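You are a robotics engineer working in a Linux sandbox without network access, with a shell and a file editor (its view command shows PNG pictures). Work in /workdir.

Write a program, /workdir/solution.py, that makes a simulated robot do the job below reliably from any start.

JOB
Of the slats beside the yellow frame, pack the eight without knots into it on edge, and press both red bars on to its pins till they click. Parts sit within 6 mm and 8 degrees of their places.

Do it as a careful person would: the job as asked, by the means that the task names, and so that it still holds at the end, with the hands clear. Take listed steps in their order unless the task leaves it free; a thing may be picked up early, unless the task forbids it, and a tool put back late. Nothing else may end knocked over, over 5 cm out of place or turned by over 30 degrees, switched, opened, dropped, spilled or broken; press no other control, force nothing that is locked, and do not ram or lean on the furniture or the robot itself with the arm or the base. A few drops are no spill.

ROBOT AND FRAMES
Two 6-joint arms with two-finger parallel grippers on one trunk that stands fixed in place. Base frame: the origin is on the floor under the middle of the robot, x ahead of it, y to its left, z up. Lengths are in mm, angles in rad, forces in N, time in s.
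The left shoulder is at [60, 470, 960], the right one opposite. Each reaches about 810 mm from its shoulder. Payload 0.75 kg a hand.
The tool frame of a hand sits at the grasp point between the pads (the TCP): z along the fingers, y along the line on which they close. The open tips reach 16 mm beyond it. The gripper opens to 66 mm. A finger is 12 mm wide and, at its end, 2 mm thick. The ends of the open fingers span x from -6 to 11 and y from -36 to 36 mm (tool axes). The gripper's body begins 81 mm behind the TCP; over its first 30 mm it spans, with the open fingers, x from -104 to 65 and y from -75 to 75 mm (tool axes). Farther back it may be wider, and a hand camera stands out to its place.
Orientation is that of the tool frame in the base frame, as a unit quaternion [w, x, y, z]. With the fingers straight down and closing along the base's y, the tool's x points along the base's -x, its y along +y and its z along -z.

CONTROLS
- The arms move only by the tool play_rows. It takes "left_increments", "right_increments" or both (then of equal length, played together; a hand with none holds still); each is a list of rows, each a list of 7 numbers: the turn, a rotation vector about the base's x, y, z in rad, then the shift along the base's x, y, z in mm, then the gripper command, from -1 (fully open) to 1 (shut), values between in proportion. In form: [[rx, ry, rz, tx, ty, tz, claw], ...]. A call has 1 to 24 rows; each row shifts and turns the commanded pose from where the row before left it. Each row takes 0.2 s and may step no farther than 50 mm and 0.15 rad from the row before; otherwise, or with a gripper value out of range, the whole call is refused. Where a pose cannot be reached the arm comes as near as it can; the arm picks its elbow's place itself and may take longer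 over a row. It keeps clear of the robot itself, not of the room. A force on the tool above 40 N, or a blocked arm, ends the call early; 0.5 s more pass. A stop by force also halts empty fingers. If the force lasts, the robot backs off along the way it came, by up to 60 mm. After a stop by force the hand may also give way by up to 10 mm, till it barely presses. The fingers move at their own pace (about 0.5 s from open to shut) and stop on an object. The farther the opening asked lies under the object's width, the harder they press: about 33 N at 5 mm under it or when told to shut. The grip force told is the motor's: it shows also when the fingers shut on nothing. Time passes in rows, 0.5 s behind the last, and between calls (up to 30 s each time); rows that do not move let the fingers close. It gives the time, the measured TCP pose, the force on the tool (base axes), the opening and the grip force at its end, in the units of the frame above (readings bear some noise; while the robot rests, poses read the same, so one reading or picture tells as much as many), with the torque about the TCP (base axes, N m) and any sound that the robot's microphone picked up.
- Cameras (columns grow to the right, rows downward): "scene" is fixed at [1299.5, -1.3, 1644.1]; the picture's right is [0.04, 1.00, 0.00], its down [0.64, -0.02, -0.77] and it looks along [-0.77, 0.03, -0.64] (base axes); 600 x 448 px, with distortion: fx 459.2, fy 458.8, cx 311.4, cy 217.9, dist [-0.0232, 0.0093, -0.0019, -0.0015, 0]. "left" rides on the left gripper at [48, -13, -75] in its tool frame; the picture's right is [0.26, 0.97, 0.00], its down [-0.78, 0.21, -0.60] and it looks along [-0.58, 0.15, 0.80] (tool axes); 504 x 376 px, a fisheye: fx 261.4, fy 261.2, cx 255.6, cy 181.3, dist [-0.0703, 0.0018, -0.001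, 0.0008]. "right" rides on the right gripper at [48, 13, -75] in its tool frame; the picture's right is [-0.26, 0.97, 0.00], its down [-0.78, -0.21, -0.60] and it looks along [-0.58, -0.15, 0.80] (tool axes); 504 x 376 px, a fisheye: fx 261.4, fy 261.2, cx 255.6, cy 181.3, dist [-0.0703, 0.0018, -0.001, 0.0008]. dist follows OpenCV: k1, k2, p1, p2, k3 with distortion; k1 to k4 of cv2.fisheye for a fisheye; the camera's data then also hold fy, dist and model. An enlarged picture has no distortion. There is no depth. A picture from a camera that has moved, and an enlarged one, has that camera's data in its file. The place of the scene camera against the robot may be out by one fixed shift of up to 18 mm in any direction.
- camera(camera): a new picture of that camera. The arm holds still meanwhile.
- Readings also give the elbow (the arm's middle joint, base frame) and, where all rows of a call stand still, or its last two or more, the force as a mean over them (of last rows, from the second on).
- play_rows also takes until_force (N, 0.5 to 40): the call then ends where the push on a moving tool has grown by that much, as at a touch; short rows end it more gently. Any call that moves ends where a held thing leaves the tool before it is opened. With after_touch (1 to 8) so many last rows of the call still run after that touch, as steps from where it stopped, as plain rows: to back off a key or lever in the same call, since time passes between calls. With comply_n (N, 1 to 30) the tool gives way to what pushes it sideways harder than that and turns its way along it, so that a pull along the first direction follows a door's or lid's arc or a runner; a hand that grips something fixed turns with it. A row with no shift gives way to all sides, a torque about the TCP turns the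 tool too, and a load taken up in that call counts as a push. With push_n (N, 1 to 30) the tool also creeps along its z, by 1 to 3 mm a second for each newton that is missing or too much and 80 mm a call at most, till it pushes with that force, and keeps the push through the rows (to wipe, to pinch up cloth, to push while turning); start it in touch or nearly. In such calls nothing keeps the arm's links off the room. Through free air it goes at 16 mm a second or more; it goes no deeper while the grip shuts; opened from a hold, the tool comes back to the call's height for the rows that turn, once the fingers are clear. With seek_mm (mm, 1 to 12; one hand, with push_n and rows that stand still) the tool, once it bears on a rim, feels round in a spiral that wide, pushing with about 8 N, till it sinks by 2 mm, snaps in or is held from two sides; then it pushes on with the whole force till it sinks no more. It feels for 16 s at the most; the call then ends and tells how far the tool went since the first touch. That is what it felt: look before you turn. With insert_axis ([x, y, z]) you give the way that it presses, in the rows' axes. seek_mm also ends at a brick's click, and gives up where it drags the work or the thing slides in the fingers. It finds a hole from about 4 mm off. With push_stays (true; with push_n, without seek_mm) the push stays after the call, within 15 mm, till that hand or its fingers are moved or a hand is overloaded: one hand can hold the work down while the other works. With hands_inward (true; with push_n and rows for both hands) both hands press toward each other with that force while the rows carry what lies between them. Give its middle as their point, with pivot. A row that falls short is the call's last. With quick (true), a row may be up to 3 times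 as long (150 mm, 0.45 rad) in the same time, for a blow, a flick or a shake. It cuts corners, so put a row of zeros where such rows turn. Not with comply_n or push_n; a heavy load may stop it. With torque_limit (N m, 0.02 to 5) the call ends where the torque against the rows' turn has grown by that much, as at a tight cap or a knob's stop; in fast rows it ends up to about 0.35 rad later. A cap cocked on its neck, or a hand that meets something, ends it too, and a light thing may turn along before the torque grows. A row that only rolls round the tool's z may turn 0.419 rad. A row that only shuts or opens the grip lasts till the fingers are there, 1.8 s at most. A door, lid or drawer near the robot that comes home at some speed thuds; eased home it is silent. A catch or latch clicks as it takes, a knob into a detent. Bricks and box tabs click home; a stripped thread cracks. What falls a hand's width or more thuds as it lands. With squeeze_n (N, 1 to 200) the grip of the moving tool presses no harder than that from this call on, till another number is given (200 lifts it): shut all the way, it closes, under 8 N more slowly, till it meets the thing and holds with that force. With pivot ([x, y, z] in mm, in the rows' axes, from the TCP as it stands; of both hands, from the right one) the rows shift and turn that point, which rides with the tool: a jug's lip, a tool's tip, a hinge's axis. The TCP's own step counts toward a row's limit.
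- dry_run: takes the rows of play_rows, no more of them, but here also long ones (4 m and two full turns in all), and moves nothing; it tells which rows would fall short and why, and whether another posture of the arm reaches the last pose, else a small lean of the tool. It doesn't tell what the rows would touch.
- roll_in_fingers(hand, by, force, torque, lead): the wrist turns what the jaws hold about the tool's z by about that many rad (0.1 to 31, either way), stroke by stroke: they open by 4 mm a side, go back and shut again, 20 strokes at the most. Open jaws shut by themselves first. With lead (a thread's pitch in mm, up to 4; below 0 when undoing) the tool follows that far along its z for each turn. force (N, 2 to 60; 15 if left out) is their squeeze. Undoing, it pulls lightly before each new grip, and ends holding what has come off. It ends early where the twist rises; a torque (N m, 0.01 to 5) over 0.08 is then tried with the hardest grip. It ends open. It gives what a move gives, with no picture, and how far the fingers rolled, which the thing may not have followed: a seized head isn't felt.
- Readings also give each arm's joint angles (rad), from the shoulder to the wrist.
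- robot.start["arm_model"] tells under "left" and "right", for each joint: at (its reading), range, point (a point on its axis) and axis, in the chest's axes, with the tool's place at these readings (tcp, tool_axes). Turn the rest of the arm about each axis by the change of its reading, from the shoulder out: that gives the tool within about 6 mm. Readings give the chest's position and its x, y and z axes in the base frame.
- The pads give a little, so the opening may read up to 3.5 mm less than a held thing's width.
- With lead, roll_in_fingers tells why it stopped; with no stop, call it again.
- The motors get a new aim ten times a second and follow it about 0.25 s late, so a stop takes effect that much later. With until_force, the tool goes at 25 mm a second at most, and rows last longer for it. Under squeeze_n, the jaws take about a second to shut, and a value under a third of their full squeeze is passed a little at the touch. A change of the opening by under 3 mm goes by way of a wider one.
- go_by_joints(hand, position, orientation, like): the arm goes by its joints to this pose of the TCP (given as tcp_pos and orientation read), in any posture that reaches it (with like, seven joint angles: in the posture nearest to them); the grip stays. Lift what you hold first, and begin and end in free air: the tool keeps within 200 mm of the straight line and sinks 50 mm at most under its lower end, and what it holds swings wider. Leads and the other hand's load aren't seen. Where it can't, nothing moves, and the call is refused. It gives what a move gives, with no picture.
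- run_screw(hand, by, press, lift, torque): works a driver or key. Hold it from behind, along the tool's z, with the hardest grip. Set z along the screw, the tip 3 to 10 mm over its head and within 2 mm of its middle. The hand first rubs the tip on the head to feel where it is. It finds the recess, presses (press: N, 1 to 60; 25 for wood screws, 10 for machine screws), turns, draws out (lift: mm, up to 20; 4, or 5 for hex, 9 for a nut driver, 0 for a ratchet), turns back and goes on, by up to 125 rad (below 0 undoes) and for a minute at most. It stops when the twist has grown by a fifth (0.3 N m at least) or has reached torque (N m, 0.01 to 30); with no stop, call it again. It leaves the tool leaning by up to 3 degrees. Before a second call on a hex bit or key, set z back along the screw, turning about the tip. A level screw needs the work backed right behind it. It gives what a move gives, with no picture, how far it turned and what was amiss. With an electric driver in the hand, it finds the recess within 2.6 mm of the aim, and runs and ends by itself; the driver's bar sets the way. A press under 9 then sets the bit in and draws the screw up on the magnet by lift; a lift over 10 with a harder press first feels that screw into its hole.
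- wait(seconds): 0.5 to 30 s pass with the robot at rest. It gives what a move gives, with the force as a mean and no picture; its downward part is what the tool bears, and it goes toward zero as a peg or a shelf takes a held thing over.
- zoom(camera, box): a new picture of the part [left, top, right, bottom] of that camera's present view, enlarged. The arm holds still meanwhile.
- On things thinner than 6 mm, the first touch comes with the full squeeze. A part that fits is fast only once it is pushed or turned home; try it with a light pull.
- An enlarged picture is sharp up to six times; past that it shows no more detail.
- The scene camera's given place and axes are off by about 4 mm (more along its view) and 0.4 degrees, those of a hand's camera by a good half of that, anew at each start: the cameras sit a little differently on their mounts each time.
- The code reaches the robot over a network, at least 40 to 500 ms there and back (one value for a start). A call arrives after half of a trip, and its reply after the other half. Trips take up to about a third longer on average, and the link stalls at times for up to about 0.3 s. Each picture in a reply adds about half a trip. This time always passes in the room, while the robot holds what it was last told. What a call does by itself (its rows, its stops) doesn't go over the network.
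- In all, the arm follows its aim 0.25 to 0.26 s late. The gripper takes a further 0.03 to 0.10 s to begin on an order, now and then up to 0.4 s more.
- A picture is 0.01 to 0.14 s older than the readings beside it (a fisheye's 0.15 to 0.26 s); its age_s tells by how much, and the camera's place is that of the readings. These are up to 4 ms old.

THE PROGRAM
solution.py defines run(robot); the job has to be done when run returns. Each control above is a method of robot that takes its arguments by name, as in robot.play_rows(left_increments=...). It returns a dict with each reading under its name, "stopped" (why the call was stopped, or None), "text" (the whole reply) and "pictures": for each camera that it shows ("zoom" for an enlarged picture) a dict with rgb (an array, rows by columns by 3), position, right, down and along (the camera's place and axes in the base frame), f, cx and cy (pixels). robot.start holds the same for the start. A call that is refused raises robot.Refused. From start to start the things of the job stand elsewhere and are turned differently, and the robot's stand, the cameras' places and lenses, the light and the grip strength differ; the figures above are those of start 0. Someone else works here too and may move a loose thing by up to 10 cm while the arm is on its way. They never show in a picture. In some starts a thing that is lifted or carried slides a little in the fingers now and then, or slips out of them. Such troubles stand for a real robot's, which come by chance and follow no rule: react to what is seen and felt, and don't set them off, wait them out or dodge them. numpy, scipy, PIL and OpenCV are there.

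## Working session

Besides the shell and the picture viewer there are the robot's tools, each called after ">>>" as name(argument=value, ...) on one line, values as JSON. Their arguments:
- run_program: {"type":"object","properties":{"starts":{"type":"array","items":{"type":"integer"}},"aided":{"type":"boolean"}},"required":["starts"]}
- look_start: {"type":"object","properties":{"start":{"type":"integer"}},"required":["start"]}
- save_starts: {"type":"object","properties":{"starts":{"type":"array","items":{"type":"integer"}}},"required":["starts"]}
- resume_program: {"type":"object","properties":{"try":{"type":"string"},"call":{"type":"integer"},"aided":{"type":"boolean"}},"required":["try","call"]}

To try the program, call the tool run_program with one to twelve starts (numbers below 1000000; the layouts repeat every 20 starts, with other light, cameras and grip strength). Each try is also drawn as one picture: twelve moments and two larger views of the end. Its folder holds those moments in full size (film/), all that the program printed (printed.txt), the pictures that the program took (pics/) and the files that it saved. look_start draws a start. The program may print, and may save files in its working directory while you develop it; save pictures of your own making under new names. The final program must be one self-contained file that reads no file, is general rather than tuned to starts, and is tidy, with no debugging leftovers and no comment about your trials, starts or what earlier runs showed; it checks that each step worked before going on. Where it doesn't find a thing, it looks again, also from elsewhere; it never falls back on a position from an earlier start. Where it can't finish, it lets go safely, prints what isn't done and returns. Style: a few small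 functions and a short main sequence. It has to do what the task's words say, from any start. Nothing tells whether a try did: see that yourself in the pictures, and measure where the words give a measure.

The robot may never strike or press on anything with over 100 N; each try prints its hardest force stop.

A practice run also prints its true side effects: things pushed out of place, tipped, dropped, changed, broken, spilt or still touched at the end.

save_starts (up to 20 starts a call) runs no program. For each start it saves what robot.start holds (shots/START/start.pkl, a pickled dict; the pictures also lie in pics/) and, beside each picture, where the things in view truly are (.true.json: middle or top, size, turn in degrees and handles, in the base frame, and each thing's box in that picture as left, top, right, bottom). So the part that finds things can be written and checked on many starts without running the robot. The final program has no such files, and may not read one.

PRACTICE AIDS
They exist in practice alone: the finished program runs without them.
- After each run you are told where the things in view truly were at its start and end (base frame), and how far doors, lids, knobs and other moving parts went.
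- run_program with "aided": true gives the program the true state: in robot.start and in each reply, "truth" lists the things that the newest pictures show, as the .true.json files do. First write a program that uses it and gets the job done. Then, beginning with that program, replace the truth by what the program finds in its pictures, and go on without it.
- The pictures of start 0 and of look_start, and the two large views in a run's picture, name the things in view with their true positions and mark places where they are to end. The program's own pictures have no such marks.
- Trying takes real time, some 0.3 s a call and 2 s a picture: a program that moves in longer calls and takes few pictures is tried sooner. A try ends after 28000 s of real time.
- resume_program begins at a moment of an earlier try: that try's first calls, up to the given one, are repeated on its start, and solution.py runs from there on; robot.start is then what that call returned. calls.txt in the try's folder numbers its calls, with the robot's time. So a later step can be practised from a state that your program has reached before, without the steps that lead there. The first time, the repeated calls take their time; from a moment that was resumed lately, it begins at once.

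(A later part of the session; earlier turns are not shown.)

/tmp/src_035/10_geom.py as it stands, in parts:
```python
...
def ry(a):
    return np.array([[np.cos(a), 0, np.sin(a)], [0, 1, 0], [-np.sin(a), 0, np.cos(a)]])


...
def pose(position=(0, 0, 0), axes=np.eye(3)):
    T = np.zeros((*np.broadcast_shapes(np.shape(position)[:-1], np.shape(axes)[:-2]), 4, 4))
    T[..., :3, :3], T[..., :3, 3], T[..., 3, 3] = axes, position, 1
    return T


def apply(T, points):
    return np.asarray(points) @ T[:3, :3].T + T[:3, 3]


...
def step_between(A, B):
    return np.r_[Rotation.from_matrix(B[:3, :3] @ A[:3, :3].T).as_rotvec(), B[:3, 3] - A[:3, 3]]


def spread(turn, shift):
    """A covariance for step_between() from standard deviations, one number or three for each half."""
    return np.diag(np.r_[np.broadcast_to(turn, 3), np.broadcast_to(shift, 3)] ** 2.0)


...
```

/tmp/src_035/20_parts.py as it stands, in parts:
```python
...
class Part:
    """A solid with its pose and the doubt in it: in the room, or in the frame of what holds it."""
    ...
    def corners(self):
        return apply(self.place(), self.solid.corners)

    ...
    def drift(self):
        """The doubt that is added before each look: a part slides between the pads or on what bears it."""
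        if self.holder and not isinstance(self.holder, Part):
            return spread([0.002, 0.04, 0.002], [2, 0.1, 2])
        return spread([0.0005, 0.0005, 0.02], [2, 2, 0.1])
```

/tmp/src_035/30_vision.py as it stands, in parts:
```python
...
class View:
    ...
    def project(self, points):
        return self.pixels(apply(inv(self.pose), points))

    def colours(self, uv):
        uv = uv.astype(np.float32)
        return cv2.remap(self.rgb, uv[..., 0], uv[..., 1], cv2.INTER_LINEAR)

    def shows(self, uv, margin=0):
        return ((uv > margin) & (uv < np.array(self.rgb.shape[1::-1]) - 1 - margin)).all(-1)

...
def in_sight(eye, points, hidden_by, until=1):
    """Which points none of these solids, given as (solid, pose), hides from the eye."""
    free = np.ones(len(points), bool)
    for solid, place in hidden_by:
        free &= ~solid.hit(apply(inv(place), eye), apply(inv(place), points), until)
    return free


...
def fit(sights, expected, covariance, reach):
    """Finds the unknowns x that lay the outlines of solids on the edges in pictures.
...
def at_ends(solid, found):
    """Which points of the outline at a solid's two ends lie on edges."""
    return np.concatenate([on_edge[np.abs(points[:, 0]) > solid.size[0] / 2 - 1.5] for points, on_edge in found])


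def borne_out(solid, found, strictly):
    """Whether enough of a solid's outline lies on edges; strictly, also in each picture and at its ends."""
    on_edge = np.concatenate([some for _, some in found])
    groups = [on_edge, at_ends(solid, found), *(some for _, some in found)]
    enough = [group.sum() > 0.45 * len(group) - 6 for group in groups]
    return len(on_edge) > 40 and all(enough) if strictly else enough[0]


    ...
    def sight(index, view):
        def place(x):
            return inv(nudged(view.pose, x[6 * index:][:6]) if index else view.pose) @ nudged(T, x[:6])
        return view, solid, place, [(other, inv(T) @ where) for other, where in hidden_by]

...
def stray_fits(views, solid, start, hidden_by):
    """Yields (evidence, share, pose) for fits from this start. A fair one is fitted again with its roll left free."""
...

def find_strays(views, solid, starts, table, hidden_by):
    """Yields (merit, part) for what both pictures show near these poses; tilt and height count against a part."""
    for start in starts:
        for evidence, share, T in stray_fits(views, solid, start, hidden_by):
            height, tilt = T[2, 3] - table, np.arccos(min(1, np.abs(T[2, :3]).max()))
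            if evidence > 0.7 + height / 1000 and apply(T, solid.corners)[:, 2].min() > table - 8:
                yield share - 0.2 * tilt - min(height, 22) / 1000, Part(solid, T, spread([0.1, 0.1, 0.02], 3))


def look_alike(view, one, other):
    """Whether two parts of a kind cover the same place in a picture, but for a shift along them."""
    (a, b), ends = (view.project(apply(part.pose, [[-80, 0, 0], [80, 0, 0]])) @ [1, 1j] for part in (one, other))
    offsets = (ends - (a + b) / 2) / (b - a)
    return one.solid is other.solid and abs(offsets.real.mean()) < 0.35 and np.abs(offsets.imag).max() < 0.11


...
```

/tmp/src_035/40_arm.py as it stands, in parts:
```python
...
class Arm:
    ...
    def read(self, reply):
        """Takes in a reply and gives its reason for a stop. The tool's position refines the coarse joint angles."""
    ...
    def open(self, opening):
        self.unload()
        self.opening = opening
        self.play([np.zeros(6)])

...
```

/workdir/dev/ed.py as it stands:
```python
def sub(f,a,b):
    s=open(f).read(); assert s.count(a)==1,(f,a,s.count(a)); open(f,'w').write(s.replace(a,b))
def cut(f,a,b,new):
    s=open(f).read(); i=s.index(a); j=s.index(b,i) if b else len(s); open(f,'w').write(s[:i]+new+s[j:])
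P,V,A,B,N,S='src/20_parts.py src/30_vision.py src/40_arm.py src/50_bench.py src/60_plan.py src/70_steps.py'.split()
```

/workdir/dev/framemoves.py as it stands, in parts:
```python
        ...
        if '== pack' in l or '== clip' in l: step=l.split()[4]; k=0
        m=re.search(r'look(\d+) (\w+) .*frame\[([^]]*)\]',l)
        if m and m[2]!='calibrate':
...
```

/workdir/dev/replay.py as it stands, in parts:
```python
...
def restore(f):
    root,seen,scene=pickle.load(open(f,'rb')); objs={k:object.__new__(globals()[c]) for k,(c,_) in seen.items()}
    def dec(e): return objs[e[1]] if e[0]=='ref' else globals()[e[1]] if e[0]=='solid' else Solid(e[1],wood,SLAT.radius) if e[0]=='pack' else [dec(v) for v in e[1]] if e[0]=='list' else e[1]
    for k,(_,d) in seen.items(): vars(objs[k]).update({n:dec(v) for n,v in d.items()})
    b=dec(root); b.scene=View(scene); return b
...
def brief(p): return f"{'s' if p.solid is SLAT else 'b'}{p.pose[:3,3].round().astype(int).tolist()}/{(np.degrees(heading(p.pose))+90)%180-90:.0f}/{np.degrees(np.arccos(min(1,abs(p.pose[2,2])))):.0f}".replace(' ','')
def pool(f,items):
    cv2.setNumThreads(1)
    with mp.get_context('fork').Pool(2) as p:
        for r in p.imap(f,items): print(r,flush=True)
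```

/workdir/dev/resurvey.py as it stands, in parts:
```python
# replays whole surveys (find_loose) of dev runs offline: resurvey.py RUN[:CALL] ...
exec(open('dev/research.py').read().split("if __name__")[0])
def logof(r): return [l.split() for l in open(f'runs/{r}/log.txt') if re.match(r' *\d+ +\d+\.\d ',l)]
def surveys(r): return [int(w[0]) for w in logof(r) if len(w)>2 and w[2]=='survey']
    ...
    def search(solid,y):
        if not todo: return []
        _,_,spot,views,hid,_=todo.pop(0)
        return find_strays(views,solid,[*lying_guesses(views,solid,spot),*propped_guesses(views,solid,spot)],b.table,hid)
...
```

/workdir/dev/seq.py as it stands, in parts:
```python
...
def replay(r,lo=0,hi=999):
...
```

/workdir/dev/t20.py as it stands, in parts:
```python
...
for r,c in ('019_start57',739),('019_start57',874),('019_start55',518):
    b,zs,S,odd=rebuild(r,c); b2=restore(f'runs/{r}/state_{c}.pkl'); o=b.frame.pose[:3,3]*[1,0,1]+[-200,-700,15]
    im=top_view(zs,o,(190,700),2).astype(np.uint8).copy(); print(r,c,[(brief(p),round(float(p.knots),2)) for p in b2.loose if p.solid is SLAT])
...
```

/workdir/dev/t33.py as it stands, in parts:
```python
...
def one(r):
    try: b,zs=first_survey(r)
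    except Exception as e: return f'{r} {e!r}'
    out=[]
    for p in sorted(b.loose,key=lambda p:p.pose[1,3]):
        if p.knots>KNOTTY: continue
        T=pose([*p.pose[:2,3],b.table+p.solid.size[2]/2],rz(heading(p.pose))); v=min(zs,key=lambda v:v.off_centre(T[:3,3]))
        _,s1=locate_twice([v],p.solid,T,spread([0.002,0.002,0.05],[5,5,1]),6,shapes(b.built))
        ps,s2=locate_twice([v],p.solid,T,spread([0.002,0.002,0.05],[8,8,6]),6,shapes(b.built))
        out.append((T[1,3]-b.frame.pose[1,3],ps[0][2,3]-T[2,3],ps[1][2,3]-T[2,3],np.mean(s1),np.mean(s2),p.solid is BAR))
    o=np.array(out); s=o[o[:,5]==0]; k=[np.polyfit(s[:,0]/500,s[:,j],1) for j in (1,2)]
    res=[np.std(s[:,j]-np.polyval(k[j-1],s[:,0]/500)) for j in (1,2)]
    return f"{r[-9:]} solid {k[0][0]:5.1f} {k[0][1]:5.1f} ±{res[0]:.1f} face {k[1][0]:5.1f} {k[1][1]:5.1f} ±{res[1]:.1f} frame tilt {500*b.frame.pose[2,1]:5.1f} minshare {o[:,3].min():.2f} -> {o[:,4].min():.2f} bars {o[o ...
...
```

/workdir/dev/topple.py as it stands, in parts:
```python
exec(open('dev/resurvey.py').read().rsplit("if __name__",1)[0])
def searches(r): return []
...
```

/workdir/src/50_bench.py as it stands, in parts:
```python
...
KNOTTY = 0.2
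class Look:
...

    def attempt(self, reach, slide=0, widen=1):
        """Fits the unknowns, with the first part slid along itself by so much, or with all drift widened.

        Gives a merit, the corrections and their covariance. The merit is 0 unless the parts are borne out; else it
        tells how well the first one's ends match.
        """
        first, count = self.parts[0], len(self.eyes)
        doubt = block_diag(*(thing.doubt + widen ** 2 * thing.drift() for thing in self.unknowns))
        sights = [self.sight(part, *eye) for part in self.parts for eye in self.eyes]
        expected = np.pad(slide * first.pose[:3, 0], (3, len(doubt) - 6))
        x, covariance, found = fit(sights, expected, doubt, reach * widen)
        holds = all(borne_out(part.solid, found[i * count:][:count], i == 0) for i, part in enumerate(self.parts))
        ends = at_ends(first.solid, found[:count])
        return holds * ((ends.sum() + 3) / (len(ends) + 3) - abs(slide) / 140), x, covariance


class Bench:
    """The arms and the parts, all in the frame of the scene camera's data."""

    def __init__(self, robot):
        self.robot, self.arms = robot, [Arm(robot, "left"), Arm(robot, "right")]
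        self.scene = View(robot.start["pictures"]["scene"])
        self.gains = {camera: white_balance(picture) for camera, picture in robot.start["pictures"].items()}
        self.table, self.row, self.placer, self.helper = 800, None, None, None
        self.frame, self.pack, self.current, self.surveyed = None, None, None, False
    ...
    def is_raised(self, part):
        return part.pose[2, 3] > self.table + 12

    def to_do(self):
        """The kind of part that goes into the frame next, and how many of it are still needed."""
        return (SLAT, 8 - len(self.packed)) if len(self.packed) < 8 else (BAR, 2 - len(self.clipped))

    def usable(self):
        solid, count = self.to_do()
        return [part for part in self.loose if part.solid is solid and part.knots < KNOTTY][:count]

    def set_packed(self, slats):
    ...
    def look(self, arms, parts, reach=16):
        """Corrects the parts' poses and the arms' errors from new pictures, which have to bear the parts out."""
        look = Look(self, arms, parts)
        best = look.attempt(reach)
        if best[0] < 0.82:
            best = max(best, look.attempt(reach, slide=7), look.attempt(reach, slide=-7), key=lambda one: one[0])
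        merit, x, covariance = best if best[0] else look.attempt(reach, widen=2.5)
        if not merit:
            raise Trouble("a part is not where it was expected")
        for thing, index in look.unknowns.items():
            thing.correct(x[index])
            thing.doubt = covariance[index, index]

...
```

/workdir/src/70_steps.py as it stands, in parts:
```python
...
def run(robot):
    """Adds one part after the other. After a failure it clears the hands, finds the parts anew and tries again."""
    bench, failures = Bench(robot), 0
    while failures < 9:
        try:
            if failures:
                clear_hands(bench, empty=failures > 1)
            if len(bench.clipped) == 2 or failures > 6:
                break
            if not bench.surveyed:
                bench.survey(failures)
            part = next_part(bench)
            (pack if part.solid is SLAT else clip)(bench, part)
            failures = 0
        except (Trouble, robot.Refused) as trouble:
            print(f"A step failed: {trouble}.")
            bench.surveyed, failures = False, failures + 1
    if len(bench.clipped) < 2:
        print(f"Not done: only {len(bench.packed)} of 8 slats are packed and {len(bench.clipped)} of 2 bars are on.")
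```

View /workdir/pics/a.png

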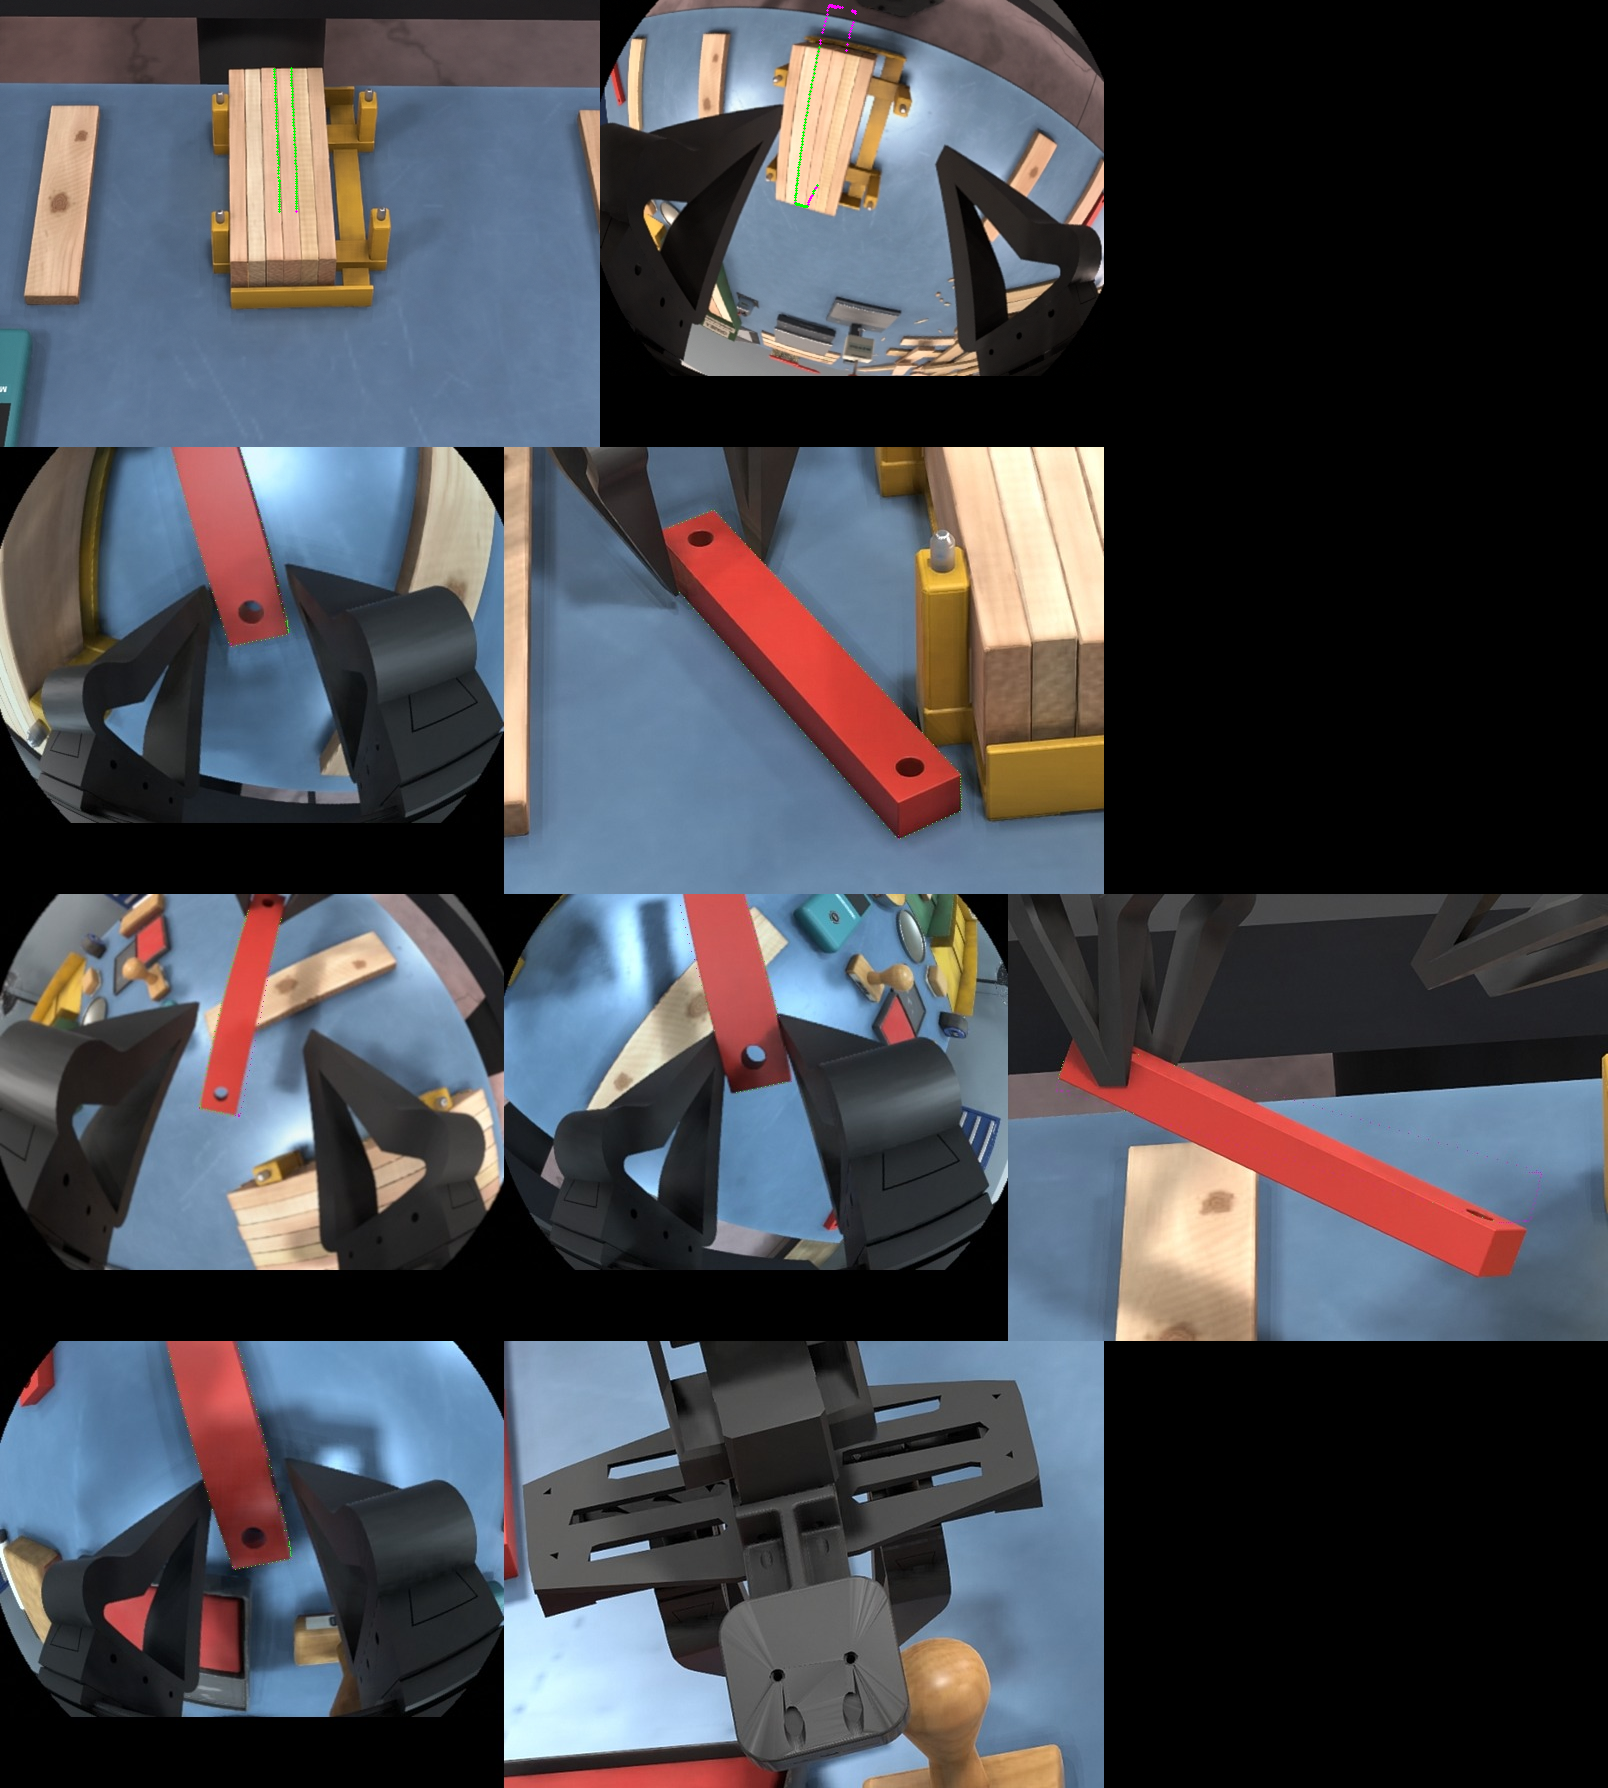

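```bash
cd /workdir; python - <<'E'
exec(open('dev/ed.py').read())
cut(V,"def find_strays(","def look_alike(",'''def has_colour(view, solid, T, hidden_by):
    """Whether a picture shows a part's colour all along the middle of its upper side, where that is in sight."""
    points, axis = np.outer(np.linspace(-0.48, 0.48, 25), solid.size * [1, 0, 0]), 1 + np.abs(T[2, 1:3]).argmax()
    points[:, axis] = np.sign(T[2, axis]) * solid.size[axis] / 2
    uv, free = view.project(apply(T, points)), in_sight(view.pose[:3, 3], apply(T, points), hidden_by)
    return (free & view.shows(uv) & (solid.colour(view.colours(uv[None])[0]) < 0.2)).sum() < 5


def find_strays(views, solid, starts, table, hidden_by):
    """Yields (merit, part) for what both pictures show near these poses; tilt and height count against a part."""
    for start in starts:
        for evidence, share, T in stray_fits(views, solid, start, hidden_by):
            part, height = Part(solid, T, spread([0.1, 0.1, 0.02], 3)), T[2, 3] - table
            if evidence > 0.7 + height / 1000 and part.corners()[:, 2].min() > table - 8:
                if has_colour(views[0], solid, T, hidden_by):
                    yield share - 0.2 * np.arccos(min(1, np.abs(T[2, :3]).max())) - min(height, 22) / 1000, part


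''')
cut(B,"    def attempt(","class Bench",'''    def attempt(self, reach, start, widen):
        """Fits the unknowns, starting from this pose of the first part, and with all drift widened by this factor.

        Gives a merit, the corrections and their covariance. The merit is 0 unless the parts are borne out; else it
        tells how well the first one's ends match.
        """
        first, count = self.parts[0], len(self.eyes)
        doubt = block_diag(*(thing.doubt + widen ** 2 * thing.drift() for thing in self.unknowns))
        sights = [self.sight(part, *eye) for part in self.parts for eye in self.eyes]
        expected = np.pad(step_between(first.pose, start), (0, len(doubt) - 6))
        x, covariance, found = fit(sights, expected, doubt, reach * widen)
        holds = all(borne_out(part.solid, found[i * count:][:count], i == 0) for i, part in enumerate(self.parts))
        ends = at_ends(first.solid, found[:count])
        return holds * ((ends.sum() + 3) / (len(ends) + 3) - 0.05 * (norm(expected) > 1)), x, covariance

    def best(self, reach):
        """The best attempt. If need be, it tries the first part slid along itself, and then swung between the pads."""
        first = self.parts[0]
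        attempts = [self.attempt(reach, first.pose, 1)]
        if attempts[0][0] < 0.82:
            attempts += [self.attempt(reach, first.pose @ pose([slide, 0, 0]), 1) for slide in (7, -7)]
        if not any(merit for merit, *_ in attempts):
            swings = (0, 0.15, -0.15, 0.3, -0.3) if first.holder in self.bench.arms else (0,)
            attempts += [self.attempt(reach, pose(axes=ry(swing)) @ first.pose, 2.5) for swing in swings]
        return max(attempts, key=lambda attempt: attempt[0])


''')
sub(B,'''        best = look.attempt(reach)
        if best[0] < 0.82:
            best = max(best, look.attempt(reach, slide=7), look.attempt(reach, slide=-7), key=lambda one: one[0])
        merit, x, covariance = best if best[0] else look.attempt(reach, widen=2.5)
''','''        merit, x, covariance = look.best(reach)
''')
sub(B,'''        solid, count = self.to_do()
        return [part for part in self.loose if part.solid is solid and part.knots < KNOTTY][:count]
''','''        """The loose parts that may go in next. If there seem to be too many, those that lie flat are believed."""
        solid, count = self.to_do()
        parts = [part for part in self.loose if part.solid is solid and part.knots < KNOTTY]
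        return sorted(parts, key=self.is_raised)[:count]
''')
sub(S,"while failures < 9:","while failures < 12:")
sub(S,"failures > 6:","failures > 9:")
E
cat > /tmp/q.py <<'E'
exec(open('dev/resurvey.py').read().rsplit("if __name__",1)[0])
import inspect
src=open('src/30_vision.py').read(); exec(src[src.index('def has_colour'):src.index('def find_strays')].replace(' < 5',''))
def one(r):
    out=[]
    try: S=list(searches(r))
    except Exception as e: return f'{r} {e!r}'
    for c in surveys(r):
        f=f'runs/{r}/state_{c}.pkl'; mine=[s for s in S if c-80<s[0]<c]
        if not os.path.exists(f) or not mine: continue
        b=restore(f)
        for p in b.loose:
            if b.is_raised(p):
                s=min(mine[::-1],key=lambda s:abs(s[2][1]-p.pose[1,3])//130+(c-s[0])/30); out.append(f'{c}{brief(p)}={has_colour(s[3][0],p.solid,p.pose,s[4])}')
    return r+' '+' '.join(o for o in out if not o.endswith('=0'))+f' of {len(out)}'
pool(one,[os.path.basename(d) for d in sorted(glob.glob('runs/03[45]_*'))])
E
python /tmp/q.py; cat > /tmp/q2.py <<'E'
exec(open('dev/seq.py').read().split("if __name__")[0])
for r in sorted(glob.glob('runs/03[45]_*')):
    L=open(r+'/log.txt').read().splitlines()
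    for i,l in enumerate(L):
        if 'TROUBLE' in l and 'expected (' in l:
            n=int(re.search(r'look(\d+)',next(x for x in L[i::-1] if re.search(r' look\d+',x))).group(1))
            try: print(replay(os.path.basename(r),n,n)[:170])
            except Exception as e: print(r,n,repr(e))
E
python /tmp/q2.py
```

```text
034_start240  of 3
034_start241 542s[378,-371,838]/5/7=1 580s[397,-274,824]/0/8=2 of 6
034_start243  of 1
034_start244  of 3
034_start245  of 3
034_start247  of 3
034_start250  of 3
034_start251  of 0
034_start253 365s[509,-391,828]/-4/9=3 of 6
034_start254 150s[513,327,838]/-2/16=3 445s[515,485,838]/0/18=2 484s[519,501,821]/3/3=1 of 9
034_start256 608s[495,71,844]/-34/10=4 of 3
034_start259  of 2
035_start241 798s[395,86,894]/1/14=6 of 4
035_start242  of 2
035_start245  of 4
035_start246  of 1
035_start248  of 3
035_start249 1185b[426,4,861]/-43/33=1 of 8
035_start252  of 3
035_start253  of 5
035_start254  of 4
035_start255 597s[398,22,887]/2/89=10 643s[400,21,887]/2/90=10 689s[398,-22,890]/2/89=10 736s[397,23,889]/2/89=10 of 6
035_start257  of 4
035_start258  of 0
034_start244  40 hand_over  l ok fits8 39/132 23/42 103/147 cam[  1.  -10.4   1.2  -9.3   3.7  19.9] part[ -0.5 -10.    0.3   5.2   0.5  12.8] mount[ 0.1 -0.1 -0.1 -0.6 -
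034_start244  41 hand_over  l ok fits8 34/133 24/50 110/150 cam[  0.5 -10.8   1.2  -9.2   4.2  20.2] part[ -0.2 -10.5   0.3   5.2   0.5  13.5] mount[ 0.1 -0.1 -0.1 -0.6 -
034_start250 128 hand_over  l TROUBLE fits8 171/189 71/183 25/125 cam[0. 0. 0. 0. 0. 0.] part[0. 0. 0. 0. 0. 0.] mount[-0.   0.1  0.  -1.3 -0.3 -0.1]
034_start253  45 stand      r TROUBLE fits8 95/102 134/136 cam[0. 0. 0. 0. 0. 0.] part[0. 0. 0. 0. 0. 0.] mount[-0.2 -0.   0.1  1.5  1.2 -0.8]
034_start253  49 stand      r TROUBLE fits8 92/99 134/135 cam[0. 0. 0. 0. 0. 0.] part[0. 0. 0. 0. 0. 0.] mount[-0.2 -0.  -0.   1.4  0.8 -0.5]
034_start253  53 stand      r TROUBLE fits8 98/104 136/136 cam[0. 0. 0. 0. 0. 0.] part[0. 0. 0. 0. 0. 0.] mount[-0.1 -0.  -0.   1.3  0.9 -0.2]
034_start254  41 hand_over  r TROUBLE fits8 42/117 8/173 43/188 cam[0. 0. 0. 0. 0. 0.] part[0. 0. 0. 0. 0. 0.] mount[-0.  -0.  -0.  -1.3 -1.6 -0.3]
035_start241 119 hand_over  l ok fits8 112/152 42/60 16/136 cam[-1.1  8.3  0.  22.3 -0.6 19.2] part[-0.6 -8.3  0.  -5.2  0.1 11. ] mount[-0.2 -0.1 -0.1 -1.6  1.6  0.8]
035_start241 136 hand_over  r TROUBLE fits8 83/123 18/117 15/53 cam[0. 0. 0. 0. 0. 0.] part[0. 0. 0. 0. 0. 0.] mount[-0.2 -0.1 -0.   1.2  2.8 -0.3]
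```

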